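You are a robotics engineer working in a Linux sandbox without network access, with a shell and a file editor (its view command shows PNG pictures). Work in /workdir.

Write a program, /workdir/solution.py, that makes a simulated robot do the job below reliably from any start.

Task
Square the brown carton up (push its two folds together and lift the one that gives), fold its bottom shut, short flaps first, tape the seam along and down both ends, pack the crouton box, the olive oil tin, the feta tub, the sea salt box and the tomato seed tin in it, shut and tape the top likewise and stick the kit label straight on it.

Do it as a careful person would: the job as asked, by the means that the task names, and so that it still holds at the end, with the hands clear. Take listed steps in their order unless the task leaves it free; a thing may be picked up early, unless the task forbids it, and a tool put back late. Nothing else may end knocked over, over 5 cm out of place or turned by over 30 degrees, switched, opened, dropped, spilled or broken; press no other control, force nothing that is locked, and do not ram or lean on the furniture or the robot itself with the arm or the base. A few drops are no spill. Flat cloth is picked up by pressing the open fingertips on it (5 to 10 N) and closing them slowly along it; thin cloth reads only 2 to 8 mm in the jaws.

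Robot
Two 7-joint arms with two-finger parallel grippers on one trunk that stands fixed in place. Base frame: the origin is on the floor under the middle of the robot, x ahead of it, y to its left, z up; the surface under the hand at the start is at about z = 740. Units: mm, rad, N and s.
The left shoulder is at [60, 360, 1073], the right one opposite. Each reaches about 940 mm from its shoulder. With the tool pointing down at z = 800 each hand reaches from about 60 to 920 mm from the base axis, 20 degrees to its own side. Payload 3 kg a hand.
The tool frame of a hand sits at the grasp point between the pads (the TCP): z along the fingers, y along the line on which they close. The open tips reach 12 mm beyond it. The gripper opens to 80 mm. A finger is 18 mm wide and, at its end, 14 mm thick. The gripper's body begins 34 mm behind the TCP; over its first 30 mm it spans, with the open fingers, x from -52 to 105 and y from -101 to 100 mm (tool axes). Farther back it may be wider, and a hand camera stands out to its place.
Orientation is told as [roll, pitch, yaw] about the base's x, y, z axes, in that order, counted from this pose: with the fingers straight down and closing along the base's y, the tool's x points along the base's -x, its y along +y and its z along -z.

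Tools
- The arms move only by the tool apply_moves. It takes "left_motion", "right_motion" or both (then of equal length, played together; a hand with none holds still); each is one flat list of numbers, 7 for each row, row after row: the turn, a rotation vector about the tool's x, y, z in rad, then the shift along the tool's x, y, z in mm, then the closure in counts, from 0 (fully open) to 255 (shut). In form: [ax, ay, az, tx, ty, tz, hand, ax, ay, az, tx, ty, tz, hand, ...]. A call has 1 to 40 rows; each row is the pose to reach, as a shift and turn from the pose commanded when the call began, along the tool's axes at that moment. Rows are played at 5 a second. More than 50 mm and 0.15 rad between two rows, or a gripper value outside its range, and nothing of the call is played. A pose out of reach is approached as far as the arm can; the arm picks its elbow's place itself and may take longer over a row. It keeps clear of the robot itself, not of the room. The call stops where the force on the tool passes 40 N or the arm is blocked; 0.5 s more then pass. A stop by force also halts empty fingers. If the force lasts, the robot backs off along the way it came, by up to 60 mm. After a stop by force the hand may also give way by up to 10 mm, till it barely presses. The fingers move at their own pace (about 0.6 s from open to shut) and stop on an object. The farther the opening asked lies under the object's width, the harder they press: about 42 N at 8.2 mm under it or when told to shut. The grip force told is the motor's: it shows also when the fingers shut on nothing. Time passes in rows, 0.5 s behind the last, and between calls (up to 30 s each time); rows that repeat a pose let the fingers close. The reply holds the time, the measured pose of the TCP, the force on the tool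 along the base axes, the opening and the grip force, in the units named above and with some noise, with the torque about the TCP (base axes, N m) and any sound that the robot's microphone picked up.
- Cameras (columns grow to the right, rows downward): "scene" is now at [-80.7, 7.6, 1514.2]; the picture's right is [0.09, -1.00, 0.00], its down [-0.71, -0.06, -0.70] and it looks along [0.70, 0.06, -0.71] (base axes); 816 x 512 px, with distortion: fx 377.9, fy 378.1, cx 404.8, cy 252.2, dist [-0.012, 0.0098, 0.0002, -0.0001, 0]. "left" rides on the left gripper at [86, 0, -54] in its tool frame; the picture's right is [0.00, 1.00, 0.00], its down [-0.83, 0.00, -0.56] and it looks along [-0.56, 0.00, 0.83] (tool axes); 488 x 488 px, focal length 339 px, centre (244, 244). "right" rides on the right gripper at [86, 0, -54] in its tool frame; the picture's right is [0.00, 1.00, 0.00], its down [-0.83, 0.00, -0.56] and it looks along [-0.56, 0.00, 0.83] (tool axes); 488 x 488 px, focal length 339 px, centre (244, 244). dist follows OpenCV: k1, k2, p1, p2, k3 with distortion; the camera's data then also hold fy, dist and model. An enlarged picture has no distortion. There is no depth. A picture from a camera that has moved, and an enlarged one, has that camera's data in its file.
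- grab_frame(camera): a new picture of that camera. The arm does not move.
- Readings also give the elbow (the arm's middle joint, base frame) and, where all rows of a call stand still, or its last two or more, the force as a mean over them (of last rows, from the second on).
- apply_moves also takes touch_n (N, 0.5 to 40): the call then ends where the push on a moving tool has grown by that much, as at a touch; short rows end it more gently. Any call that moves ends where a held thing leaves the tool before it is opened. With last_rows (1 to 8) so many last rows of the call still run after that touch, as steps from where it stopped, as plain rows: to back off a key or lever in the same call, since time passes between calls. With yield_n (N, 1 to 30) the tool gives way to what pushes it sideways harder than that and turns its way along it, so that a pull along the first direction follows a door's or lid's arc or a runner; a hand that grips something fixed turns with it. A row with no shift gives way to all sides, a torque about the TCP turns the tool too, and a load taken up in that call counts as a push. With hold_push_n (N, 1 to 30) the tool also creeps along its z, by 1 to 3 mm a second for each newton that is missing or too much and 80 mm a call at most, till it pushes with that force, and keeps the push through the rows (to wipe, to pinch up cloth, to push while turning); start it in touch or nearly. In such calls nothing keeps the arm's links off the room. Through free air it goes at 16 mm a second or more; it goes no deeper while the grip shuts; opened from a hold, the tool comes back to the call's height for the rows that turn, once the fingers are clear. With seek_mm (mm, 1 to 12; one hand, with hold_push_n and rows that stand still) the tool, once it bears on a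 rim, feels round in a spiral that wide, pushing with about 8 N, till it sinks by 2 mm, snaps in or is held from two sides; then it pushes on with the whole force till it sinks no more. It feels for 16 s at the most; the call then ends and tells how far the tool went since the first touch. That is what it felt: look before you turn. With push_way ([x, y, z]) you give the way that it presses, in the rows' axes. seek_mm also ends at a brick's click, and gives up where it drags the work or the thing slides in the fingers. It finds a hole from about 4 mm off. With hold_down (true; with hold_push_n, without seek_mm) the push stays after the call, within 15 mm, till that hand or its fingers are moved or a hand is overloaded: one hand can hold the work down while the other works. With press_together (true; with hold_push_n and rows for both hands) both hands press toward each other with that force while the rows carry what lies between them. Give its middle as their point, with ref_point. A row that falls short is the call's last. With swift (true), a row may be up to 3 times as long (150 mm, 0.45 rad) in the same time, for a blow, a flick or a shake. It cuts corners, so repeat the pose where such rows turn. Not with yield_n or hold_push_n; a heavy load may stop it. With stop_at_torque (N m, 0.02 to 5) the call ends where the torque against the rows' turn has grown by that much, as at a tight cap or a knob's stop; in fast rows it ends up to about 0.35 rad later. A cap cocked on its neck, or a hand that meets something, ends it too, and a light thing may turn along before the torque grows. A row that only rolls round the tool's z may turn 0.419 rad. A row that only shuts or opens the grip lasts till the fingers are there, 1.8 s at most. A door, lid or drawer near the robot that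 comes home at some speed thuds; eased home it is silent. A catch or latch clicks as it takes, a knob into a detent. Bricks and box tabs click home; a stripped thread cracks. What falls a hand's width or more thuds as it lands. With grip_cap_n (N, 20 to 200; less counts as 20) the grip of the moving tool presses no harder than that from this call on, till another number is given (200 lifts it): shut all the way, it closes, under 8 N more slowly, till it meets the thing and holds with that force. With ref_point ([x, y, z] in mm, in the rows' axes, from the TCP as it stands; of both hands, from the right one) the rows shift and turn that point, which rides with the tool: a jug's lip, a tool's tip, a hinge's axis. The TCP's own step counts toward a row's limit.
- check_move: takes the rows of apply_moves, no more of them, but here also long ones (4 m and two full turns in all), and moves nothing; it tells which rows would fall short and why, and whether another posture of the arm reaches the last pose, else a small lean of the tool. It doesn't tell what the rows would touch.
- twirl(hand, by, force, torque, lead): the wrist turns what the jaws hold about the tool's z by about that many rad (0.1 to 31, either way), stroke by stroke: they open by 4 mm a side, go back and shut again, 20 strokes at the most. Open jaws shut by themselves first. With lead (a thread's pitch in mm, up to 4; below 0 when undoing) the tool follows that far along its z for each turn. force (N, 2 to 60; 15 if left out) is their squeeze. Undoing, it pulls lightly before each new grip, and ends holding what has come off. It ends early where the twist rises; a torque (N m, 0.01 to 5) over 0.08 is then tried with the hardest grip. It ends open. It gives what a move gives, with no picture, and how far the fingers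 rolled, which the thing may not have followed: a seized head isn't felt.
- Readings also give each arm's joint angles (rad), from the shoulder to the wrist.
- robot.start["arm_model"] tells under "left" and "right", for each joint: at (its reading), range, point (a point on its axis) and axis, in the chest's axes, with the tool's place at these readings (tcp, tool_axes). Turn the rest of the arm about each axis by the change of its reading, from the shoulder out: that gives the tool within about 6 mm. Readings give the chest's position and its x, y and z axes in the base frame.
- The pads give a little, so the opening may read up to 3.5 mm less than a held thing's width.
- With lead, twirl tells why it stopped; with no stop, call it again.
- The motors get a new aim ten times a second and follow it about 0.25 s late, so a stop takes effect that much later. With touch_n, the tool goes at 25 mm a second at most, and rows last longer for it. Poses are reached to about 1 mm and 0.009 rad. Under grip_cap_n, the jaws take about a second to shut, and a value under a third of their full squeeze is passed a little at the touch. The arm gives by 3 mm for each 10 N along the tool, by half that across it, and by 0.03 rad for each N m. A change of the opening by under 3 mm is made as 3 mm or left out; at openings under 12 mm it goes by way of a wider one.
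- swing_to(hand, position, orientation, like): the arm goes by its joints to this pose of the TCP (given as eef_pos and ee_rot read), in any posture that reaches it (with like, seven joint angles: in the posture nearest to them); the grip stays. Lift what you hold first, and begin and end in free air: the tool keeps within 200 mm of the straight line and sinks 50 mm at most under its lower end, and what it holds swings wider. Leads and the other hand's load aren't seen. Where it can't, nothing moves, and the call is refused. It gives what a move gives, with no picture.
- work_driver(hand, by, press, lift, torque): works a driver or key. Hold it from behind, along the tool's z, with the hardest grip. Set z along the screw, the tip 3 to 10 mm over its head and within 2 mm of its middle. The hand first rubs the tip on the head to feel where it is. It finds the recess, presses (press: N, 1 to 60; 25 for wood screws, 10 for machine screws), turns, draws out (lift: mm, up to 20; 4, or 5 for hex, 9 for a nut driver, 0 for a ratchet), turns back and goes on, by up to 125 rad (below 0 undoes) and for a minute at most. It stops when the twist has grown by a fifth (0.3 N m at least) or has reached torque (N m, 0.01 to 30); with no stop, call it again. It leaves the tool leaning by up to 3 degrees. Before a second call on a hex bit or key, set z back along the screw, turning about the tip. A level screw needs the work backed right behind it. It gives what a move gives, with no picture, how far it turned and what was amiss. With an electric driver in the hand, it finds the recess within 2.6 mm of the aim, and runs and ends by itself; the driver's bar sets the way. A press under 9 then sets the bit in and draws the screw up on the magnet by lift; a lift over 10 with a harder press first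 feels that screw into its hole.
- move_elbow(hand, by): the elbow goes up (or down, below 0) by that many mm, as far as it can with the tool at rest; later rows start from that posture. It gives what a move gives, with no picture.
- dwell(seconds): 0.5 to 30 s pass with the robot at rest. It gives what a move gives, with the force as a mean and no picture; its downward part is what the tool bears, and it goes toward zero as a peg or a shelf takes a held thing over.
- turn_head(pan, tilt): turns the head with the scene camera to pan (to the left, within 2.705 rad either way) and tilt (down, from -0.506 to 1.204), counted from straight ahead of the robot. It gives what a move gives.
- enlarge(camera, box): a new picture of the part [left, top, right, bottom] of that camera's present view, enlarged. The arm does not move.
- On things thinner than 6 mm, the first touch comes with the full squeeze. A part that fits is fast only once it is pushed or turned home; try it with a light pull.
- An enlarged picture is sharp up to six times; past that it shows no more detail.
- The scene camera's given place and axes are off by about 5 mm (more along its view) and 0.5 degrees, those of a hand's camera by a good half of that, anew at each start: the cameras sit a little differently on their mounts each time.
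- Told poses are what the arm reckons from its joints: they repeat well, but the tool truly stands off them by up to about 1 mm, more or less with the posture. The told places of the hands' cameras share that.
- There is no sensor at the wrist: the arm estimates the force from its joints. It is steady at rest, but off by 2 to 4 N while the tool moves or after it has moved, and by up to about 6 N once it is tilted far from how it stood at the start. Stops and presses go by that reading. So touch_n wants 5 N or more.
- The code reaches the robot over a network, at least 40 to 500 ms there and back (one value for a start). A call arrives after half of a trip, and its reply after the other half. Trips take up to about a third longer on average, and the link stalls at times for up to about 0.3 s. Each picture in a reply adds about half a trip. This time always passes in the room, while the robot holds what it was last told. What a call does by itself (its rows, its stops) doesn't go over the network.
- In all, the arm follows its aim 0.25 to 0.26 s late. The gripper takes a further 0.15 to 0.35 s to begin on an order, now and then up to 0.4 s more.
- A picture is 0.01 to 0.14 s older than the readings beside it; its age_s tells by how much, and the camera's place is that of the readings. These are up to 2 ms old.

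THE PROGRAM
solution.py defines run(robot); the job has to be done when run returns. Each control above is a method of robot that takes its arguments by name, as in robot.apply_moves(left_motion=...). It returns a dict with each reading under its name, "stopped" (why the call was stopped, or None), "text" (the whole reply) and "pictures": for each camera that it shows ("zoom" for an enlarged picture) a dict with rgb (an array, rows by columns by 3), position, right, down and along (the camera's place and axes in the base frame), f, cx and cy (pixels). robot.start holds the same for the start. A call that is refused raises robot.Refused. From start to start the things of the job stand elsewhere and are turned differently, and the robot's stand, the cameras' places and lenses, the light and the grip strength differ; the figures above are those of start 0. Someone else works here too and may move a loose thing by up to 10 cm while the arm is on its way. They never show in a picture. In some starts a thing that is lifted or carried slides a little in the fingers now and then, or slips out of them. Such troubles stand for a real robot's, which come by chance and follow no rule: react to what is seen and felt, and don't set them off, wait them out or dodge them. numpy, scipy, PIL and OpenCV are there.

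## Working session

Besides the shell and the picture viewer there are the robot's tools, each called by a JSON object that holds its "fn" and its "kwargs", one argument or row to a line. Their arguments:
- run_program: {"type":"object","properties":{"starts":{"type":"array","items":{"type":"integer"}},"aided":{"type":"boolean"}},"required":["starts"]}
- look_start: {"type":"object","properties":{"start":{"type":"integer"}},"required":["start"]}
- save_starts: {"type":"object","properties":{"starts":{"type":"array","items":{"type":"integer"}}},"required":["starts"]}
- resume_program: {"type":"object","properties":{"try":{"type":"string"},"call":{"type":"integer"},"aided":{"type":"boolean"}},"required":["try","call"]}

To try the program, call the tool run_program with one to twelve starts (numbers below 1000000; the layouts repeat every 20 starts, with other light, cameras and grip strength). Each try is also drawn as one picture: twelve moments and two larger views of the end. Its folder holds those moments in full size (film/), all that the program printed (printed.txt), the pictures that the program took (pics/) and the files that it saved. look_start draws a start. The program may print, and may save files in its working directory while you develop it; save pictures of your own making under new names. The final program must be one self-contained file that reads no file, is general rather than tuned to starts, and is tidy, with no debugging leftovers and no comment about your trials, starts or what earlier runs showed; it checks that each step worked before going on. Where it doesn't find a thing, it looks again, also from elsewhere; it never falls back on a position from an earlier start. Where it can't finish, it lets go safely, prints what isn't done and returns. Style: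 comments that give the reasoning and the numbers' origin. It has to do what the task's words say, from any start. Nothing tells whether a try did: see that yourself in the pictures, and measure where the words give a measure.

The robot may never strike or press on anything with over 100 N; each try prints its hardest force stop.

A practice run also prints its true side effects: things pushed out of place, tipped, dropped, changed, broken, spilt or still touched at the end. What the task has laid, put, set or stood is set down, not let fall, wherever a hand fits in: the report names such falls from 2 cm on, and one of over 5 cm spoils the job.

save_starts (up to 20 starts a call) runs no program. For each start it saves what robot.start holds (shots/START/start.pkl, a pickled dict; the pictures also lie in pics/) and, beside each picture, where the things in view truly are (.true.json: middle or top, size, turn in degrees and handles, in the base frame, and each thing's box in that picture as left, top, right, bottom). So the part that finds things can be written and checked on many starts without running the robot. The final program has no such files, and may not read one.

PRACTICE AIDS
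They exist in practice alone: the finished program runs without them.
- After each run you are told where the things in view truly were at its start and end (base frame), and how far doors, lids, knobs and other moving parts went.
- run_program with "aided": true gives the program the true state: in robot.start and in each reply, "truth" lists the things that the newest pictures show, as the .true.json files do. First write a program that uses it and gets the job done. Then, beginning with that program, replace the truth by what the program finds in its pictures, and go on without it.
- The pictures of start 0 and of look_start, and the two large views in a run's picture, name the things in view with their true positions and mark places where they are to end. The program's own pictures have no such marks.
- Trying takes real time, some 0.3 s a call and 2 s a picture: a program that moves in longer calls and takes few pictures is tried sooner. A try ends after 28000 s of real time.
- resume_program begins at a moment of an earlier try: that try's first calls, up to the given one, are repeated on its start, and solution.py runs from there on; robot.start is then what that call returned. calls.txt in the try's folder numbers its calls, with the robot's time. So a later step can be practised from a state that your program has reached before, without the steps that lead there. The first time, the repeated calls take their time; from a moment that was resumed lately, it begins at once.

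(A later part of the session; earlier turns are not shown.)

```bash
cd /workdir; ls; wc -l src/*.py; cat src/67_tape.py
```

```text
dev
final_v100.py.bak
pics
py
runs
shots
solution.py
src
start0
sv
x
    88 src/00_head.py
    45 src/05_box.py
   210 src/10_arm.py
   204 src/20_move.py
   168 src/30_view.py
    89 src/32_fit.py
   375 src/35_find.py
    43 src/38_eyes.py
   319 src/40_steps.py
   252 src/45_plan.py
   224 src/50_job.py
   131 src/55_goods.py
   116 src/60_erect.py
    69 src/65_shut.py
   367 src/67_tape.py
   127 src/70_pack.py
    82 src/75_label.py
    44 src/90_run.py
  2953 total


# ---------------------------------------------------------------------------------------------
# Taping

def views_round(job, spot):
    """Pictures of a spot from the head and from all sides that the right hand can get to."""
    views, toward = [job.eyes.scene(near(spot, 260), TABLE + 200)], spot - SHOULDER
    for turned in (90, 30, -30, -90):
        # The camera then sees the spot in the middle of what the fingers leave free.
        frame = rz(np.degrees(np.arctan2(toward[1], toward[0])) + turned)
        step = np.r_[spot[:2], TABLE + 340] - 60 * frame[:, 0], frame @ DOWN, 80
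        if margin([ANYWHERE, job.room.wall(), *job.blocks()], right=[step]) > 0:
            with contextlib.suppress(Stopped):
                job.go(ANYWHERE, job.room.wall(), right=[step])
                views.append(job.eyes.hand('right'))
    return views


def find_lost_gun(job):
    """From afar the gun's green handle can be made out, but not how it lies; so go and look at it from close by.

    Each try takes new pictures, as a gun that lies on its back can creep on over the table.
    """
    area, examined = (job.room.front - 100, job.room.front + 670, -760, 400), []
    for look in (STAND_BY,) + FURTHER_LOOKS:
        job.go(ANYWHERE, aside=True, **{h: [above(*look, hand=h)] for h in HANDS})
        views = job.overview(170) + [job.eyes.hand(h) for h in HANDS]
        guesses = [(gun_middle(gun), score) for gun, score in gun_guesses(views, area, job.blocks())]
        if not guesses:
            continue
        spot = max(guesses, key=lambda g: g[1] * 0.6 ** sum(norm(g[0] - old) < 150 for old in examined))[0]
        examined.append(spot)
        note('glimpse', _f(spot), '%.2f' % guesses[0][1])  # DEV
        job.stand_by('left')
        views = views_round(job, spot)
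        gun = find_fallen_gun(views, np.clip(near(spot, 260), -900, area[1]), job.blocks())
        if gun:
            return job.put('tape gun', gun)
    raise Unfinished('cannot find the tape gun')


def gun_is_there(job, hand):
    """Look at the gun again from close by; tells whether it is still about where it was seen."""
    if lies_flat(job.seen['tape gun']):
        return job.look('tape gun', [hand]) < 25
    views = [job.eyes.hand(hand), job.eyes.scene(near(job.room.things['tape gun'][0].centre, 210))]
    gun = job.seen['tape gun']
    for spread in ((9, 9, 3, 5, 3, 4), (4, 4, 3, 5, 3, 3)):
        gun, quality = fit_gun(gun, views, job.blocks('tape gun'), spread)
    note('refit gun q%.2f' % quality)  # DEV
    if quality < 0.4:
        job.remove('tape gun')
        return False
    job.put('tape gun', gun)
    return True


def round_gun(grip, gun):
    """The open hand at a grip. A grip is told in the gun's axes, with the gun's width there as its opening."""
    return shifted(placed(grip, *gun), 0, grip[2] + 24)


def grasp_gun(job, hand, grip):
    """Tells whether the gun is in the hand."""
    def step():
        return round_gun(grip, job.seen['tape gun'])

    arms = job.arms
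    try:
        job.go(**{hand: [shifted(back(step(), 70), 60 * Z), step()]})
        if not gun_is_there(job, hand):
            return False
        arms.move(25, **{hand: [back(step(), 70), back(step(), 30)]})
        touched = arms.move(touch=10, **{hand: [step()]})
    except Stopped as why:  # close to its shoulder the arm keeps more room than its geometry tells
        note('missed', hand, str(why)[:60])  # DEV
        job.missed.append((hand, step()))
        job.withdraw(str(why))
        job.stand_by(hand)
        return False
    if not touched:
        arms.jaws(cap=200, **{hand: 0})
        if abs(arms.opening(hand) - grip[2]) < 5:
            balls = np.c_[(GUN_BALLS[:, :3] - grip[0]) @ grip[1], GUN_BALLS[:, 3]]
            job.hold(hand, 'tape gun', shifted(grip, 0, 0), balls)
            if not job.gun_taken:  # it goes back to where it is first taken, in case someone has moved it
                job.gun_home, job.gun_taken = job.seen['tape gun'], True
            arms.nudge(**{hand: 30 * Z})
            arms.nudge(25, **{hand: 80 * Z})
            return True
        arms.jaws(**{hand: step()[2]})
    arms.move(25, **{hand: [back(step(), 70)]})
    return False


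def missed_before(job, hand, grip):
    step = round_gun(grip, job.seen['tape gun'])
    return any(h == hand and np.less(distance(step, missed), (15, 0.15)).all() for h, missed in job.missed)


def can_grip(job, hand, grip):
    """Whether the hand has room for this grip on the gun as it lies, and the arm can get there."""
    step, blocks = round_gun(grip, job.seen['tape gun']), job.blocks('tape gun') + [job.room.wall()]
    path = [shifted(back(step, 70), 60 * Z), back(step, 70), step]
    return (not missed_before(job, hand, grip) and gap_to(blocks, *path) > 5
            and hand_points(step)[:, 2].min() > TABLE + 2 and margin(blocks, **{hand: path}) > -0.04)


def fallen_grips(lies):
    """Grips on the handle of a gun that lies rolled by so many quarters."""
    upright, unmoved = rx(-90 * lies), (np.zeros(3), np.eye(3))
    grips = [(HANDLE.at((x, 0, 0)) + 3 * upright[:, 2], upright @ ry(lean) @ DOWN @ rz(turned), 32 if lies % 2 else 22)
             for x in (36, 10) for lean in (0, -25, 25) for turned in (0, 180)]  # the plate reaches to 50
    return [grip for grip in grips if gap_to(gun_boxes(*unmoved), round_gun(grip, unmoved)) > 3]


def plan_carrying(job, hand, grip, roll):
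    """A place near its home where the gun can be set down rolled by so much, and the steps there."""
    def way(place):
        return [placed(s, place * (1, 1, 0), rz(place[2])) for s in (shifted(step, 130 * Z), step, away)]

    gun = on_table(np.zeros(2), ry(10 * (roll != 0)) @ rx(roll))  # nose down, to give the hand room
    step = shifted(placed(grip, *gun), 0, 70)
    step = shifted(step, Z * max(0, TABLE + 8 - hand_points(step)[:, 2].min()))
    # From level jaws the handle would be taken along on the lower finger, so those turn down as they leave.
    away = back((step[0], rx(-70 * (roll == -95)) @ step[1], 70), 60)
    zone = underside([step, away], gun_boxes(*gun) + gun_boxes(*on_table(np.zeros(2), np.eye(3))))
    home = Box(job.gun_home[0] + job.gun_home[1] @ HANDLE.centre, job.gun_home[1], (0, 0, 0))
    offsets = grid_of(range(-120, 241, 30), range(-120, 421, 30), range(-180, 180, 20))
    places = np.r_[home.centre[:2], home.yaw()] + offsets
    low = spread_out(zone[zone[:, 2] < TABLE + 120][::10], places)[..., :2]
    nearest = spread_out(gun[0] + GUN_BALLS[1:4, :3] @ gun[1].T, places)[..., 0].min(1)
    edge = max(job.room.front + 40, 320) + 100 * (roll == -95)  # set on its edge, it rolls on by up to 80 mm
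    cost = (0.3 * norm(offsets) + 20 * np.maximum(0, edge - nearest)
            + 10 * np.maximum(0, 30 - cKDTree(job.clutter[:, :2]).query(low)[0].min(1)))
    choice = job.round_about('tape gun').choose(places, cost, zone, lambda p: margin(**{hand: way(p)}))
    return choice, grip, way(choice.place)


def carry_gun(job):
    """Bring a fallen gun toward its home, and tip it from its back on its edge or from there on its plate.

    Tells whether there is a way to do that.
    """
    arms, frame = job.arms, job.seen['tape gun'][1]
    sides = [lies for lies in (0, 1, 3, 2) if (frame @ rx(-90 * lies))[2, 2] > cos(65)]
    for lies, hand in itertools.product(sides, ('right', hand_for(job.room.things['tape gun'][0]))):
        roll = (0, 42, -95, -42)[lies]  # past its balance, which is at rolls of 54, -70 and -111 degrees
        grips = [grip for grip in fallen_grips(lies) if can_grip(job, hand, grip)]
        plans = [plan for plan in (plan_carrying(job, hand, grip, roll) for grip in grips[:4]) if plan[0].cost < 600]
        note('carry gun', hand, lies, [(round(p[0].cost), _f(p[0].place), p[0].hinder) for p in plans])  # DEV
        if plans:
            break
    else:
        return False
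    choice, grip, (high, step, away) = min(plans, key=lambda plan: plan[0].cost)
    clear_for(job, choice)
    if grasp_gun(job, hand, grip):
        arms.lift(TABLE + 200, hand)  # held behind its weight, the gun may nod
        job.go(**{hand: [shifted(s, 0, 0) for s in (high, step, away)]})
        arms.move(20, **{hand: [shifted(step, 30 * Z, 0)]})
        arms.move(6, touch=9, **{hand: [shifted(step, 0, 0)]})
        job.let_go(hand, 70)
        arms.ease(**{hand: [shifted(away, arms.aim[hand][0] - step[0])]})
        arms.ease(25, **{hand: [shifted(arms.aim[hand], 90 * Z)]})
    return True


def push_gun_over(job):
    """A gun on its edge would roll away if it were drawn. Pushed at the top of its roll, it falls on its plate."""
    arms, middle = job.arms, job.room.things['tape gun'][0].centre
    hand, way = hand_for(job.room.things['tape gun'][0]), -unit(job.seen['tape gun'][1][:, 2] * (1, 1, 0))
    pushes = [[(middle + 35 * Z - 55 * way, axes(way * sin(lean) - Z * cos(lean), way) @ rz(turned), 12)]
              for lean in (25, 45) for turned in range(0, 360, 45)]
    step = easiest(hand, pushes, job.blocks() + [job.room.wall()])[0]
    high = shifted(back(step, 50), 50 * Z)
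    note('push gun over', _f(step[0]), _f(step[1][:, 2], 1), '%.0f' % gap_to(job.blocks(), step))  # DEV
    job.go(**{hand: [high, step]})
    if gun_is_there(job, hand):
        job.remove('tape gun')
        arms.move(**{hand: [back(step, 50), step]})
        arms.move(6, **{hand: [shifted(step, 75 * way)]})
        arms.ease(25, **{hand: [step, high]})


def drag_gun(job):
    """Draw a gun that cannot be grasped by the top of its roll to where there is more room."""
    boxes, room = gun_boxes(*job.seen['tape gun']), job.round_about('tape gun')
    points, middle = np.concatenate([skin(box) for box in boxes]), boxes[0].centre
    top = np.r_[middle[:2], max(top_of(box) for box in boxes[:5]) + 12]
    hand = hand_for(boxes[0])

    def worth(by):
        reach = norm((middle + by - MIRROR[hand] @ SHOULDER)[:2])
        return (sum(min(room.gap(points + by * part), 70) for part in (0.3, 0.6, 1)) - 0.5 * abs(reach - 520)
                - 3 * max(0, job.room.front + 90 - (middle + by)[0]) - 3 * max(0, abs((middle + by)[1]) - 460))

    by = max((rz(a) @ (110, 0, 0) for a in range(0, 360, 15)), key=worth)
    presses = [(top, rz(yaw) @ ry(lean) @ DOWN, 12) for lean in (0, -20) for yaw in range(-180, 180, 15)]
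    path = easiest(hand, [[p, shifted(p, by)] for p in presses], room.blocks() + [room.wall()])
    note('drag gun', _f(top), _f(by))  # DEV
    job.go(**{hand: [shifted(path[0], 110 * Z)] + path})
    job.remove('tape gun')
    drag(job.arms, 12, **{hand: path})


def take_gun(job):
    for _ in range(16):
        if 'tape gun' not in job.room.things:
            job.find_again('tape gun')
        note('gun', _f(job.seen['tape gun'][0] + job.seen['tape gun'][1] @ (-141.5, 49.5, 0)), _f(Rotation.from_matrix(job.seen['tape gun'][1]).as_euler('xyz', degrees=True)), 'true', *[_P.truth['green tape gun'][k] for k in ('centre', 'yaw', 'tilt')])  # DEV
        untouched = not job.gun_taken and not missed_before(job, 'right', GUN_GRIP)
        if lies_flat(job.seen['tape gun']) and (untouched or can_grip(job, 'right', GUN_GRIP)):
            if grasp_gun(job, 'right', GUN_GRIP):
                return
            continue
        job.gun_taken = True
        if not carry_gun(job):
            (push_gun_over if abs(job.seen['tape gun'][1][2, 2]) < 0.6 else drag_gun)(job)
    raise Unfinished('cannot pick up the tape gun')


def put_gun_back(job):
    arms = job.arms
    if 'right' not in job.held:
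        take_gun(job)
    step = placed(job.grip['right'], *job.gun_home)
    job.go(right=[shifted(step, 110 * Z), step])
    arms.move(25, right=[shifted(step, 40 * Z)])
    arms.move(6, right=[shifted(step, 8 * Z)])  # a gun that has tipped in the jaws lands 20 mm early
    arms.move(CREEP, right=[shifted(step, Z)])
    job.let_go('right', 42)
    job.put('tape gun', job.gun_home)
    arms.ease(25, right=[back(arms.aim['right'], 60), shifted(back(arms.aim['right'], 60), 60 * Z)])


def slide_back(job):
    """Take a carton that has been pushed off its place by its end walls, and bring it back."""
    def grip(place, gap, up=0):
        return wall_grip(np.r_[place[:2], c.origin[2] - 45 + up], place[2], roll, gap, tilt)

    arms, c, goal = job.arms, job.look_at_carton(job.carton), job.work_place
    now, blocks, options = np.r_[c.xy, c.yaw], job.room.blocks(), []
    for roll, tilt in ((0, -12), (0, -35), (180, 12), (180, 35), (180, 55)):
        way = pair([grip(now, 18, 110), grip(now, 18), grip(goal, 18)])
        options.append((min(margin(blocks, **way), gap_to(blocks, *way['left'], *way['right']) / 50), roll, tilt, way))
    _, roll, tilt, way = max(options, key=lambda option: option[0])
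    note('slide back', _f(now), _f(goal), [(round(o[0], 2), *o[1:3]) for o in options])  # DEV
    job.go(**way)
    arms.move(25, **pair([grip(now, 18, 20)]))
    arms.move(**pair([grip(now, 12), grip(now, 6)]))
    arms.move(CREEP, **pair([grip(now, -3.3), grip(now, -3.3, 5)]))
    arms.move(**pair([grip(goal, -3.3, 5)]))
    job.carton = Carton(goal[:2], goal[2], c.bottom_up, c.skew, c.flaps, c.taped)
    arms.move(CREEP, **pair([grip(goal, -3.3), grip(goal, 6)]))
    arms.move(25, **pair([grip(goal, 18), grip(goal, 30, 130)]))
    job.look_at_carton(job.carton)


def lay_tape(job):
    """Run the gun up the right end, along the seam and down the left end, and cut the tape."""
    def hold(c):
        """The left hand shuts both flaps with its open jaws, which leave the tape's lane free."""
        return [c.fingers_on(1, 0, 62, height, 64, 50) for height in (120, 60, 0)]

    def gun(y, height, angle):
        return placed(job.grip['right'], *c.gun(y, height, angle))

    def roller():
        """Where the roller is aimed: along the seam, and above the top."""
        return ((gun_at(arms.aim['right'], job.grip['right'])[0] - c.origin) @ c.frame - 7.5 * Z)[1:]

    def tell(tag):  # DEV
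        note(tag, _f(roller(), 1), 'F', _f(arms.force('right') @ c.frame), 'T', _f(arms.reading['right_torque'] @ c.frame, 1), '|', _f(arms.force('left') @ c.frame), arms.heard.count('rip'), 'snap' in arms.heard)  # DEV

    arms = job.arms
    if 'right' not in job.held:
        take_gun(job)
    c = job.come_to_carton(lambda c: {
        'right': [placed(job.grip['right'], *c.gun(*way)) for way in [(-175, 80, 5)] + TAPE_WAY], 'left': hold(c)})
    if job.off_place() > 30:  # elsewhere the arms may have no room to cross
        put_gun_back(job)
        slide_back(job)
        raise Stopped('the carton does not stay in its place')
    grip = find_gun_grip(job.views, arms.pose('right'), job.grip['right'])
    if grip is None:
        put_gun_back(job)
        raise Stopped('the gun does not sit right in the jaws')
    job.grip['right'] = grip
    true_gun()  # DEV
    arms.move(20, left=hold(c)[1:2])
    free = {'left': arms.force('left')}
    arms.move(7, left=hold(c)[2:])
    arms.press(20, 14, free, left=-Z)
    tell('held')  # DEV
    arms.move(25, right=[gun(-175, 80, 5), gun(-170, -45, 5)])
    arms.move(right=[gun(-150, -45, 5), gun(-144, -45, 5)])
    # The roller, 12 mm in radius, presses with about 6 N when aimed 7 mm too deep. The arm's reading of
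    # the force is too rough to go by alone; but the tape rips when it sticks, which it does from 4 N on.
    free, arms.heard = {'right': arms.force('right')}, ''
    for wall in range(-131, -118, 2):
        stuck = 'rip' in arms.heard
        arms.move(CREEP, right=[gun(wall, -45, 5)])
        if stuck:
            break
    tell('wall')  # DEV
    if 'rip' not in arms.heard:
        raise Stopped('the tape does not stick')
    corner = [gun(-END + (END + wall) * cos(a), -3 + 12.5 * sin(a), 5) for a in (0, 20, 45, 70, 90)]
    arms.move(6, right=corner + [gun(-105, 9.5, 5)])
    tell('corner')  # DEV
    arms.press(7, 6, free, right=-Z)
    top = roller()[1]
    tell('top')  # DEV
    arms.move(right=[gun(-20, top, 5)])
    # 100 mm of tape hold the flaps down.
    arms.nudge(6, left=12 * Z)
    arms.ease(FAST, left=[shifted(arms.aim['left'], c.frame @ (0, 110, 110))])
    job.stand_by('left')
    arms.move(right=[gun(112, top, 5)])
    tell('end')  # DEV
    # To roll down the end the gun must trail far over, and the left hand must hold the carton again.
    arms.move(right=[gun(112, 24, 5)] + [gun(112, 24, angle) for angle in np.linspace(5, -58, 9)])
    holds = [c.steadying(height) for height in (70, 0, -8)]
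    job.go(left=holds)
    arms.move(20, left=[shifted(holds[1], 10 * Z)])
    free = {'left': arms.force('left')}
    arms.move(CREEP, left=[holds[1]])
    arms.press(18, 11, free, left=-Z)
    tell('held')  # DEV
    # Pressed on while it rounds this corner, the roller would hook behind it.
    arms.move(5, right=[gun(118, 14, -58)] + [gun(END + 16 * sin(a), 16 * cos(a), -58) for a in (0, 30, 60, 90)]
              + [gun(END + 17, -14, -58)])
    # Pushed down the wall ahead of the hand, it would dig in and shove the carton. So it presses step by step.
    wall, deepest = END + 9, END + 1
    for height in (-14, -32, -47, -52, -TAIL):
        arms.move(6, right=[gun(wall + 9, roller()[1], -58), gun(wall + 9, height, -58)])
        arms.heard = ''
        for y in np.arange(wall + 1.5, deepest, -1.5):
            arms.move(CREEP, right=[gun(y, height, -58)])
            if 'rip' in arms.heard:
                wall, deepest = y, y - 3.5
                break
        tell('wall')  # DEV
    wall = roller()[0]
    for angle in range(-48, -27, 4):  # tipped up, the gun sets its blade on the tape
        arms.move(right=[gun(wall, -TAIL, angle)])
        if 'snap' in arms.heard:
            break
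    tell(angle)  # DEV
    job.carton = c.with_flaps(SHUT, True)
    arms.move(right=[gun(150, -TAIL, angle)])
    arms.ease(25, right=[gun(150, -50, -55), gun(148, 35, -55)], left=[shifted(holds[0], 30 * Z)])
    job.stand_by('left')
    arms.ease(30, right=[gun(100, 45, -50), gun(60, 45, 5), gun(-175, 70, 5)])


def tape(job):
    for _ in range(3):
        job.attempt(lay_tape)
        job.attempt(put_gun_back)
        c = job.look_at_carton(job.carton)
        DEBUG[:] = [0]; note('taped', _f(taped_share(job.views, c), 2), _f([d.min() for d in DEBUG[1:]], 2)); DEBUG.clear()  # DEV
        if c.taped and taped_share(job.views, c).min() > 0.7:
            return
    raise Unfinished('the tape does not hold all along')
```

```bash
cd /workdir; cat src/45_plan.py src/50_job.py
```

```text
# ---------------------------------------------------------------------------------------------
# Choosing where to work

ROOM_NEEDED = 14  # between a hand and a thing: twice what the pictures and the arm may be off
WRIST_SKIN = np.array([(48 * cos(a), 48 * sin(a), z) for a in range(0, 360, 20) for z in range(-240, -110, 20)])


def underside(steps, boxes=()):
    """The lowest points, one for each 8 mm square, of the hands at the steps and of the blocks."""
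    p = np.concatenate([np.r_[hand_points(s), s[0] + WRIST_SKIN @ s[1].T] for s in steps] + [skin(b) for b in boxes])
    p = p[p[:, 2].argsort()]
    return p[np.unique((p[:, :2] / 8).round(), axis=0, return_index=True)[1]]


def spread_out(points, places):
    """Points given about the origin, at each of the places (x, y, yaw)."""
    return points @ np.swapaxes(rz(places[:, 2]), 1, 2) + np.c_[places[:, :2], 0 * places[:, 2]][:, None]


def grid_of(xs, ys, yaws):
    return np.array(list(itertools.product(xs, ys, yaws)), float)


def margin(boxes=(), other=None, **paths):
    """The least margin of the arms along their paths, each in its best posture."""
    return min(follow(filled([path], 80, 0.3)[0], hand, boxes, other)[1].max(initial=-1)
               for hand, path in paths.items())


def erecting_margin(flat, tube):
    """Opening the tube and standing it on end are one long way; on the whole of it a joint may get to its limit."""
    way = erecting(flat, tube)
    return min(margin(**pair(way[:4])), margin(**pair(way[4:])), margin(**pair(way)) + 0.15)


def taping_margin(c):
    """The margin of the arms in taping. It is least where they cross, as the tape goes down the left end."""
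    run = [placed(GUN_GRIP, *c.gun(*way)) for way in TAPE_WAY]
    first, worst, _ = follow(filled([run], 80, 0.3)[0], 'right')
    if worst.max(initial=-1) < 0:
        return -1
    crossing = follow(filled([run[:7]], 80, 0.3)[0], 'right')[2][posture_worth(first, worst).argmax()]
    # The robot keeps its arms some 8 mm further apart than their balls are.
    holding = margin((), all_balls(crossing, 'right', NO_LOAD), left=[c.steadying(70), c.steadying(-8)])
    return min(worst.max(), holding - 0.08)


def packing_margin(c):
    """The margin of the arms in the open carton. At best the wrist clears its flaps by 5 mm."""
    paths = {'left': c.reaching_in(LOWEST, 1) + c.reaching_in(LOWEST, -1)[2:], 'right': c.reaching_in(LOWEST, 0)}
    return min(margin(**paths), 4 * margin(c.outline()[1], **paths))


def turning_margin(start, goal, height):
    return margin(**pair(turn_over(Carton(start[:2], start[2], True), Carton(goal[:2], goal[2], False), height)))


def carton_zone(bottom_up, height):
    """The room for the carton and its flaps and, given their height, for the hands that turn it over."""
    hands = [] if height is None else [s for gap in (0, 20) for s in (
        wall_grip(Z * height, 0, 0, gap) if bottom_up else wall_grip(Z * (2 * TABLE + 190 - height), 0, 180, gap))]
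    return underside(hands, [standing((0, 0), 0, (200, 262, 10)), standing((0, 0), 0, (310, 250, 10), TABLE + 180)])


def grasp(box, turned):
    """Jaws from above across one of the goods, with 7 mm to spare on each side and their tips 17 mm down it."""
    return box.at((0, 0, box.half[2] - 5)), box.axes @ rz(turned) @ DOWN, min(80, 2 * box.half[1] + 14)


def gap_to(blocks, *steps):
    points = np.concatenate([hand_points(s) for s in steps])
    return min(box.distance(points).min() for box in blocks)


def graspable(box, blocks):
    return max(gap_to(blocks, grasp(box, turned)) for turned in (0, 180)) >= 7


class Choice:
    """A place with its cost, the goods that are in the way there, and the room that is needed."""

    def __init__(self, place, cost, hinder, zone):
        self.place, self.cost, self.hinder, self.zone = place, cost, hinder, zone


class Room:
    """What stands on the table, as lists of blocks by name, and the choice of places between it."""

    def __init__(self, things, front):
        self.things, self.front = things, front

    def without(self, *names):
        return Room({name: boxes for name, boxes in self.things.items() if name not in names}, self.front)

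    def blocks(self):
        return [box for boxes in self.things.values() for box in boxes]

    def wall(self):
        """The wall is 700 mm behind the table's front edge, and a sill stands out from it."""
        return standing((self.front + 735, 0), 0, (200, 3000, 900), TABLE + 110)

    def gap(self, points):
        return min(box.distance(points).min() for box in self.blocks())

    def crowding(self, points, places, need=ROOM_NEEDED):
        """For each thing, by how much it is too near to the points at each of the places."""
        short = {}
        for name, boxes in self.things.items():
            gap = np.full(len(places), float(need))
            for box in boxes:
                low = points[points[:, 2] < box.corners()[:, 2].max() + need]
                if len(low):
                    close = np.flatnonzero(norm(places[:, :2] - box.centre[:2])
                                           < norm(low[:, :2]).max() + norm(box.half) + need)
                    for i in np.array_split(close, len(close) // 100 + 1):
                        gap[i] = np.minimum(gap[i], box.distance(spread_out(low, places[i])).min(1, initial=need))
            short[name] = need - gap
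        return short

    def sweeping(self, size, start, places):
        """Like crowding, for a block that is slid to the places. It may stay as near as it lies now."""
        rim = skin(standing((0, 0), 0, size))
        rim = rim[(oblong(rim[:, :2], 0, size[:2]) > -1) & (rim[:, 2] > TABLE + size[2] - 1)]
        rim[:, 2] = TABLE + 10
        now = self.crowding(rim, start[None], 8)
        along = [self.crowding(rim, start + (places - start) * part, 8) for part in (0.2, 0.4, 0.7, 1)]
        return {name: 6 * np.maximum(0, np.max([a[name] for a in along], 0) - now[name] - 1) for name in now}

    def overhang(self, places, size):
        """The cost of standing with a footprint of this size within 15 mm of the table's edge."""
        depth = size[0] / 2 * np.abs(cos(places[:, 2])) + size[1] / 2 * np.abs(sin(places[:, 2]))
        return 20 * np.maximum(0, self.front + 15 + depth - places[:, 0])

    def choose(self, places, cost, zone, margin_at, *more):
        """The cheapest place. Too little room costs, and so does a margin in the joints under 0.2 rad.

        To set one of the goods aside costs 100, or 200 if it is hard to get at. more: further results of crowding.
        """
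        short = self.crowding(zone, places)
        for name, s in itertools.chain(*(m.items() for m in more)):
            short[name] = np.maximum(short[name], s)
        for name, s in short.items():
            if name in GOODS:
                handy = graspable(self.things[name][0], self.without(name).blocks())
                cost = cost + np.where(s > 3, 100 if handy else 200, 10 * s)
            else:
                cost = cost + 15 * s + 3 * s * s
        best, least = None, np.inf
        for i in np.argsort(cost)[:150]:
            if cost[i] >= least:
                break
            strain = np.interp(margin_at(places[i]), (-1, 0, 0.1, 0.2), (3000, 400, 60, 0))
            least, best = min((least, best), (cost[i] + strain, i))
        return Choice(places[best], least, {name for name in short if name in GOODS and short[name][best] > 3},
                      spread_out(zone, places[best:best + 1])[0])

    def for_squaring(self, flat):
        """Where to square the carton, which can be slid there."""
        places = np.r_[[flat], flat * (1, 1, 0) + grid_of(range(-200, 61, 20), range(-120, 221, 20),
                                                          np.unique([-8, 0, 8, round(flat[2])]))]
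        way = norm((places - flat) * (1, 1, 2))
        steps = [s for angle in (2, 20, 55, 75, 100, 126) for s in folds((0, 0, 0), angle)] + folds((0, 0, 0), 2, gap=9)
        choice = self.choose(places, 0.3 * way + 30 * (way > 0) + self.overhang(places, (130, 413)), underside(steps),
                             lambda p: erecting_margin(p, (590, 0, 25)),
                             self.sweeping((275, 413, 13), flat, places))
        choice.zone = np.concatenate([choice.zone] + [skin(flat_block(p)) for p in np.linspace(flat, choice.place, 4)])
        return choice

    def hemming(self, places):
        """Like crowding, for the goods that could not be grasped beside the upright carton."""
        def gap(points):
            return block.distance((points - places[:, None] * (1, 1, 0)) @ rz(places[:, 2])).min(1)

        block, fixed, short = Carton((0, 0), 0, False).block(), self.without(*GOODS).blocks(), {}
        for name in GOODS.keys() & self.things.keys():
            box = self.things[name][0]
            free = [gap(underside([step])) > ROOM_NEEDED for step in (grasp(box, 0), grasp(box, 180))
                    if gap_to(fixed, step) > 7]
            short[name] = 10.0 * ~np.any(free + [gap(box.centre) > 190], 0)  # further off, it can be drawn out
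        return short

    def for_work(self, bottom_up, height=None, landing=None):
        """Where the carton is to be folded and taped. Bottom up, it is also taken from there to its landing."""
        places, c = grid_of(range(490, 691, 20), range(-160, 121, 20), range(10, 36, 5)), Carton((0, 0), 0, bottom_up)
        # By the time that the top is shut the goods are inside, and for the tape the gun is in the hand.
        guns = [c.gun(*way) for way in TAPE_WAY]
        more = [self.without(*GOODS).crowding(underside(c.folding(1) + c.folding(-1) + [c.push(1, 0, 30)]), places),
                self.without('tape gun', *GOODS).crowding(
                    underside([placed(GUN_GRIP, *g) for g in guns], [b for g in guns for b in gun_boxes(*g)]), places),
                {} if bottom_up else self.hemming(places)]

        def margin_at(p):
            there = Carton(p[:2], p[2], bottom_up)
            return min(taping_margin(there), margin(**{h: there.folding(SIDE[h]) for h in HANDS}),
                       turning_margin(p, landing, height) if bottom_up else packing_margin(there))

        # The arms have most freedom with the carton about here.
        cost = norm((places - (595, -10, 22)) * (0.25, 0.2, 1.5)) + self.overhang(places, (2 * FLANK, 2 * END))
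        choice = self.choose(places, cost, carton_zone(bottom_up, height), margin_at, *more)
        if not bottom_up:  # what is set aside must leave room for the hand beside the carton
            choice.zone = skin(standing(choice.place, choice.place[2], (2 * FLANK + 140, 2 * END + 140, 1)))
        return choice

    def for_turning(self, start=None):
        """The grip's height; the places from and to which the carton is turned over, and where it is then packed."""
        packing, options = self.for_work(False), []
        room = self.without(*packing.hinder)
        places = np.r_[[packing.place], grid_of(range(410, 691, 20), range(-160, 161, 20), range(-10, 36, 5))]
        way = norm((places - packing.place) * (1, 1, 2))
        cost = 0.2 * way + 40 * (way > 0) + self.overhang(places, (2 * FLANK, 2 * END))
        carrying = room.sweeping((2 * FLANK, 2 * END, 100), packing.place, places)
        for height in (850, 865, 880):
            landing = room.choose(places, cost, carton_zone(False, height),
                                  lambda p: turning_margin(p if start is None else start, p, height), carrying)
            left = room.without(*landing.hinder)
            before = (left.for_work(True, height, landing.place) if start is None
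                      else left.choose(start[None], np.zeros(1), carton_zone(True, height), lambda p: 1))
            options.append((height, before, landing, packing))
        return min(options, key=lambda o: o[1].cost + o[2].cost)

    def for_tube(self, flat, goal):
        """Where to stand the tube on end, before it is squared and carried to its goal."""
        places = goal * (1, 1, 0) + grid_of(range(-80, 81, 20), range(-100, 101, 20), range(20, 51, 10))
        zone = underside([s for steps in tube_release((0, 0), 0) for s in steps],
                         [standing((0, 0), -44, (200, 300, 10)), standing((0, 0), -64, (130, 385, 10))])
        cost = norm((places - np.r_[goal[:2], 45]) * (0.2, 0.2, 1)) + self.overhang(places - (0, 0, 44), (200, 300))
        return self.choose(places, cost, zone, lambda p: erecting_margin(flat, p))

    def for_good(self, box, hand, clutter, zones=(), sliding=False):
        """One of the goods at a place where the hand can grasp it, clear of the clutter and of the zones."""
        start = np.r_[box.centre[:2], box.yaw()]
        if sliding:
            places = start + grid_of(range(-120, 121, 15), range(-120, 121, 15), [0])
        else:
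            places = grid_of(np.arange(self.front + 60, 850, 25), SIDE[hand] * np.arange(-100, 580, 25),
                             start[2] + np.arange(-60, 91, 30))
        own = standing((0, 0), 0, 2 * box.half)
        short = [self.crowding(underside([grasp(own, turned)], [own]), places) for turned in (0, 180)]
        cost = 50 * np.minimum(*[sum(s.values()) for s in short]) + norm((places - start) * (1, 1, 0.3))
        if sliding:
            cost += 20 * sum(self.sweeping(2 * box.half, start, places).values())
        rim = spread_out(own.corners()[::2], places)
        rim = np.concatenate([rim, (rim + rim[:, [1, 3, 0, 2]]) / 2], 1)[..., :2]
        taken = np.concatenate([clutter, *zones])
        cost += 100 * np.maximum(0, 35 - cKDTree(taken[taken[:, 2] < TABLE + 60][:, :2]).query(rim)[0].min(1))
        # The clutter may be tall enough to meet the hand, which reaches well 360 to 700 mm from its shoulder.
        cost += 4 * np.maximum(0, 130 - cKDTree(clutter[:, :2]).query(places[:, :2])[0])
        cost += 10 * np.maximum(0, np.abs(norm(places[:, :2] - (MIRROR[hand] @ SHOULDER)[:2]) - 530) - 170)
        best = places[(cost + self.overhang(places, 2 * box.half + 30)).argmin()]
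        return standing(best, best[2], 2 * box.half)


# ---------------------------------------------------------------------------------------------
# Keeping track of the table

def above(x, y, z, yaw=0, pitch=0, hand='left'):
    """A step with open jaws pointing down, told for the left hand and mirrored for the right."""
    return np.array([x, y * SIDE[hand], z], float), rz(yaw * SIDE[hand]) @ ry(pitch) @ DOWN, 80


STAND_BY = (380, 540, 1100)  # here a hand is out of the head's sight of the table
# Turning the hands between the pictures tells where the cameras sit on them.
FIRST_LOOKS = (STAND_BY, (430, 330, 1080), (450, 240, 1080, -60), (600, 260, 1080, -130), (520, 300, 1060, -50, 30),
               (560, 190, 1100, 0, -8))
FURTHER_LOOKS = ((420, 320, 1140, 0, 10), (450, 520, 1020, 0, 15), (620, 420, 1100, -50, 15), (420, 400, 1000, 50),
                 (680, 330, 1050, -20, 20), (340, 200, 1020, 0, 15))


CLEAR_LEVEL = TABLE + 290  # over the flaps of the carton, whichever way up it stands
ANYWHERE = standing((600, 0), 0, (760, 1500, 190))  # the room that a lost thing may take up
CARTON_SEEN = 0.42  # a right fit shows over half of the edges, a wrong one a third at most


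class Job:
    """The robot, and where the things were last seen."""

    def __init__(self, robot):
        self.arms = Arms(robot)
        self.eyes = Eyes(self.arms)
        self.room, self.seen, self.views = Room({}, 0), {}, []
        self.carton = self.clutter = self.tube_place = self.work_place = None
        self.gun_home, self.gun_taken = None, False
        self.missed = []  # each hand and step of a grip on the gun that the arm did not get to
        self.zones = []  # points that the hands and the carton are going to need
        self.aloft = False  # whether the carton is in the air between the hands
        self.held, self.grip = {}, {}  # for each hand: the name of what it holds, and how it holds it
        self.packed = {}  # the goods in the carton, as blocks in its axes

    def put(self, name, place):
        self.seen[name], self.room.things[name] = place, THINGS[name][1](place)

    def remove(self, name):
        self.room.things.pop(name, None)

    def hold(self, hand, name, grip, balls):
        self.remove(name)
        self.held[hand], self.grip[hand], self.arms.load[hand] = name, grip, np.array(balls, float)
        self.arms.width[hand] = self.arms.opening(hand)

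    def let_go(self, hand, opening):
        self.held.pop(hand, None)
        self.arms.width.pop(hand, None)
        self.arms.load[hand] = NO_LOAD
        self.arms.jaws(**{hand: opening})

    def withdraw(self, why):
        """After a stop, take the hands out of the work. What they still hold, they keep."""
        arms = self.arms
        if self.aloft:
            self.aloft = False
            arms.move(touch=8, **{h: [shifted(arms.aim[h], -160 * Z)] for h in HANDS})
        arms.take(arms.robot.dwell(seconds=1.5))  # jaws that have lost a thing shut, and the thing comes to rest
        for hand in HANDS:
            if self.held.get(hand) == 'kit label':
                if f'({hand} hand): the held thing left' in why:
                    self.let_go(hand, 14)
            elif arms.aim[hand][2] == 0 and arms.opening(hand) < arms.width.get(hand, 90) - 8:
                self.let_go(hand, min(80, arms.opening(hand) + 14))
        for hand in HANDS[::-1]:  # the left hand may be holding the carton against the right one
            centres, radii = arms.balls(hand)
            low = CLEAR_LEVEL - (centres[:, 2] - radii)[len(ARM_RADII):].min()
            if low > 0:
                arms.ease(6, **{hand: [shifted(back(arms.aim[hand], 30), 20 * Z)]})
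                arms.ease(25, **{hand: [shifted(arms.aim[hand], max(0, low - 20) * Z)]})

    def attempt(self, step, *more):
        """Do a step; where a move of it is stopped, withdraw and do it again."""
        why = None
        for _ in range(5):
            try:
                if why:
                    self.withdraw(why)
                return step(self, *more)
            except (Stopped, self.arms.robot.Refused) as stop:
                why = str(stop)
                note('AGAIN', step.__name__, why[:90], [f'{f.name}:{f.lineno}' for f in _tb.extract_tb(stop.__traceback__)[1:]])  # DEV
        raise Unfinished(why)

    def round_about(self, *without):
        """The room with the carton in it, and without these things."""
        room = self.room.without(*without)
        room.things['carton'] = [self.carton.block()] if self.carton else []
        return room

    def blocks(self, *without):
        return self.round_about(*without).blocks()

    def go(self, *more, aside=False, **paths):
        """Take the hands, one after the other, to the first steps of their paths. more: further blocks to go round."""
        blocks = self.room.blocks() + list(more) + (self.carton.outline()[1] if self.carton else [])
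        for hand, path in paths.items():
            self.arms.travel(hand, path, blocks, len(paths) == 1, aside)

    def stand_by(self, *hands, aside=False):
        self.go(aside=aside, **{h: [above(*STAND_BY, hand=h)] for h in hands})

    def seek(self, name, views, reach=None):
        """Find a thing within reach of where it was, or anywhere."""
        find, _, size = THINGS[name]
        area = WHOLE_TABLE if reach is None else near(THINGS[name][1](self.seen[name])[0].centre, size + reach)
        place = find(views, area, self.blocks(name))
        if place is not None:
            self.put(name, place)
        return place is not None

    def search(self, names, views=(), hands=HANDS):
        """Look from more and more places till the things are found."""
        views = list(views)
        for look in (None,) + FURTHER_LOOKS:
            if look:
                self.go(ANYWHERE, **{h: [above(*look, hand=h)] for h in hands})
                views += [self.eyes.hand(h) for h in hands]
            names = [name for name in names if not self.seek(name, views)]
            if not names:
                return
        raise Unfinished('cannot find the ' + ' or the '.join(names))

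    def find_again(self, name):
        hands = [h for h in HANDS if h not in self.held]
        self.remove(name)
        self.arms.lift(CLEAR_LEVEL, *hands)
        self.go(ANYWHERE, aside=True, **{h: [above(*STAND_BY, hand=h)] for h in hands})
        if name == 'tape gun' and self.gun_taken:
            return find_lost_gun(self)
        self.search([name], [*self.overview(170), *map(self.eyes.hand, hands)], hands)

    def look(self, name, hands):
        """Look at a thing again from where the hands are; tells by how much it has moved."""
        old = THINGS[name][1](self.seen[name])
        views = [self.eyes.hand(h) for h in hands]
        if not self.seek(name, views, 15):
            views.append(self.eyes.scene(near(old[0].centre, THINGS[name][2] + 120)))
            if not self.seek(name, views, 120):
                self.find_again(name)
                return np.inf
        return max(cdist(a.corners(), b.corners()).min(1).max() for a, b in zip(old, self.room.things[name]))

    def overview(self, nearest=300):
        return [self.eyes.scene((nearest, 1000, y - 200, y + 200), TABLE + 120) for y in (430, 0, -430)]

    def look_round(self):
        """Someone may have moved something; tells whether it is so."""
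        self.stand_by(*HANDS, aside=True)
        views, before = self.overview() + [self.eyes.hand(h) for h in HANDS], dict(self.room.things)
        for name in THINGS.keys() & before.keys():
            old = self.seen[name]
            if self.seek(name, views, 15) or self.seek(name, views, 120):
                if cdist(before[name][0].corners(), self.room.things[name][0].corners()).min(1).max() < 9:
                    self.put(name, old)  # that came from closer pictures
        return any(norm(before[name][0].centre - self.room.things[name][0].centre) > 0 for name in before)

    def see_carton(self, hands, spread=(5, 3, 1, 4)):
        """Measure the carton from where the hands are; tells by how much its corners have moved."""
        old, blocks = self.carton, self.room.blocks()
        self.views = [self.eyes.hand(h) for h in hands] + [self.eyes.scene(near(old.xy, 190), old.origin[2] + FLAP)]
        # Once the flaps are creased, tape may hold them down or not.
        guesses = [old] + [old.with_flaps(CREASED if old.taped else SHUT, not old.taped)] * int(old.flaps.min() > 30)
        c, quality = max((find_carton(self.views, g, blocks, spread) for g in guesses), key=lambda f: f[1])
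        if quality < CARTON_SEEN:
            note('carton not there q%.2f' % quality)  # DEV
            self.views[-1] = self.eyes.scene(near(old.xy, 290), old.origin[2] + FLAP)
            c, quality = max((search_carton(self.views, g, blocks, spread) for g in guesses), key=lambda f: f[1])
        note('carton', _f(c.xy), _f([c.yaw, c.skew], 1), _f(c.flaps), c.taped, 'q%.2f' % quality, true_carton())  # DEV
        if quality < CARTON_SEEN:
            raise Unfinished('cannot find the carton')
        self.carton = c
        return norm(c.xy - old.xy) + 2.6 * abs(c.yaw - old.yaw)

    def look_at_carton(self, guess, spread=(7, 4, 1, 4)):
        """Measure the carton well, with the hands over its ends."""
        self.carton = guess
        for _ in range(3):
            self.go(**{h: [self.carton.view_from(SIDE[h])] for h in HANDS})
            if self.see_carton(HANDS, spread) < 50:
                break
        return self.carton

    def off_place(self):
        """How far the carton's ends are from where it is to be worked on."""
        return norm((np.r_[self.carton.xy, self.carton.yaw] - self.work_place) * (1, 1, 2))

    def come_to_carton(self, paths):
        """Take the hands to the first steps of paths(carton), and see that it has stayed where it was."""
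        for _ in range(4):
            c = self.carton
            self.go(**paths(c))
            if self.see_carton(list(paths(c))) < 7:
                self.carton = c
                return c
            if not self.held:
                self.look_at_carton(self.carton)
        raise Unfinished('the carton does not stay in its place')


def survey(job):
    """Look at the table from all sides, calibrate the cameras and find everything."""
    arms, eyes = job.arms, job.eyes
    arms.move(FAST, **{h: [(np.r_[arms.aim[h][0][:2] - (30, 0), STAND_BY[2]], arms.aim[h][1], 80),
                           above(*STAND_BY, hand=h)] for h in HANDS})
    eyes.aim_head()
    views = job.overview()
    for look in FIRST_LOOKS:
        arms.move(FAST, **{h: [above(*look, hand=h)] for h in HANDS})
        views += [eyes.hand(h) for h in HANDS]
    eyes.mounts, eyes.tints = calibrate(views), tints(views)
    for v in views:
        v.tint(eyes.tints[v.camera])
    job.search(THINGS, views)
    job.gun_home = job.seen['tape gun']
    job.room.front = find_front(views, job.blocks())
    leaflet = find_leaflet(views, job.room.front)
    if leaflet:  # only an obstacle, which need not be there
        job.room.things['leaflet'] = [leaflet]
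    job.clutter = find_clutter(views, job.blocks(), job.room.front)
```

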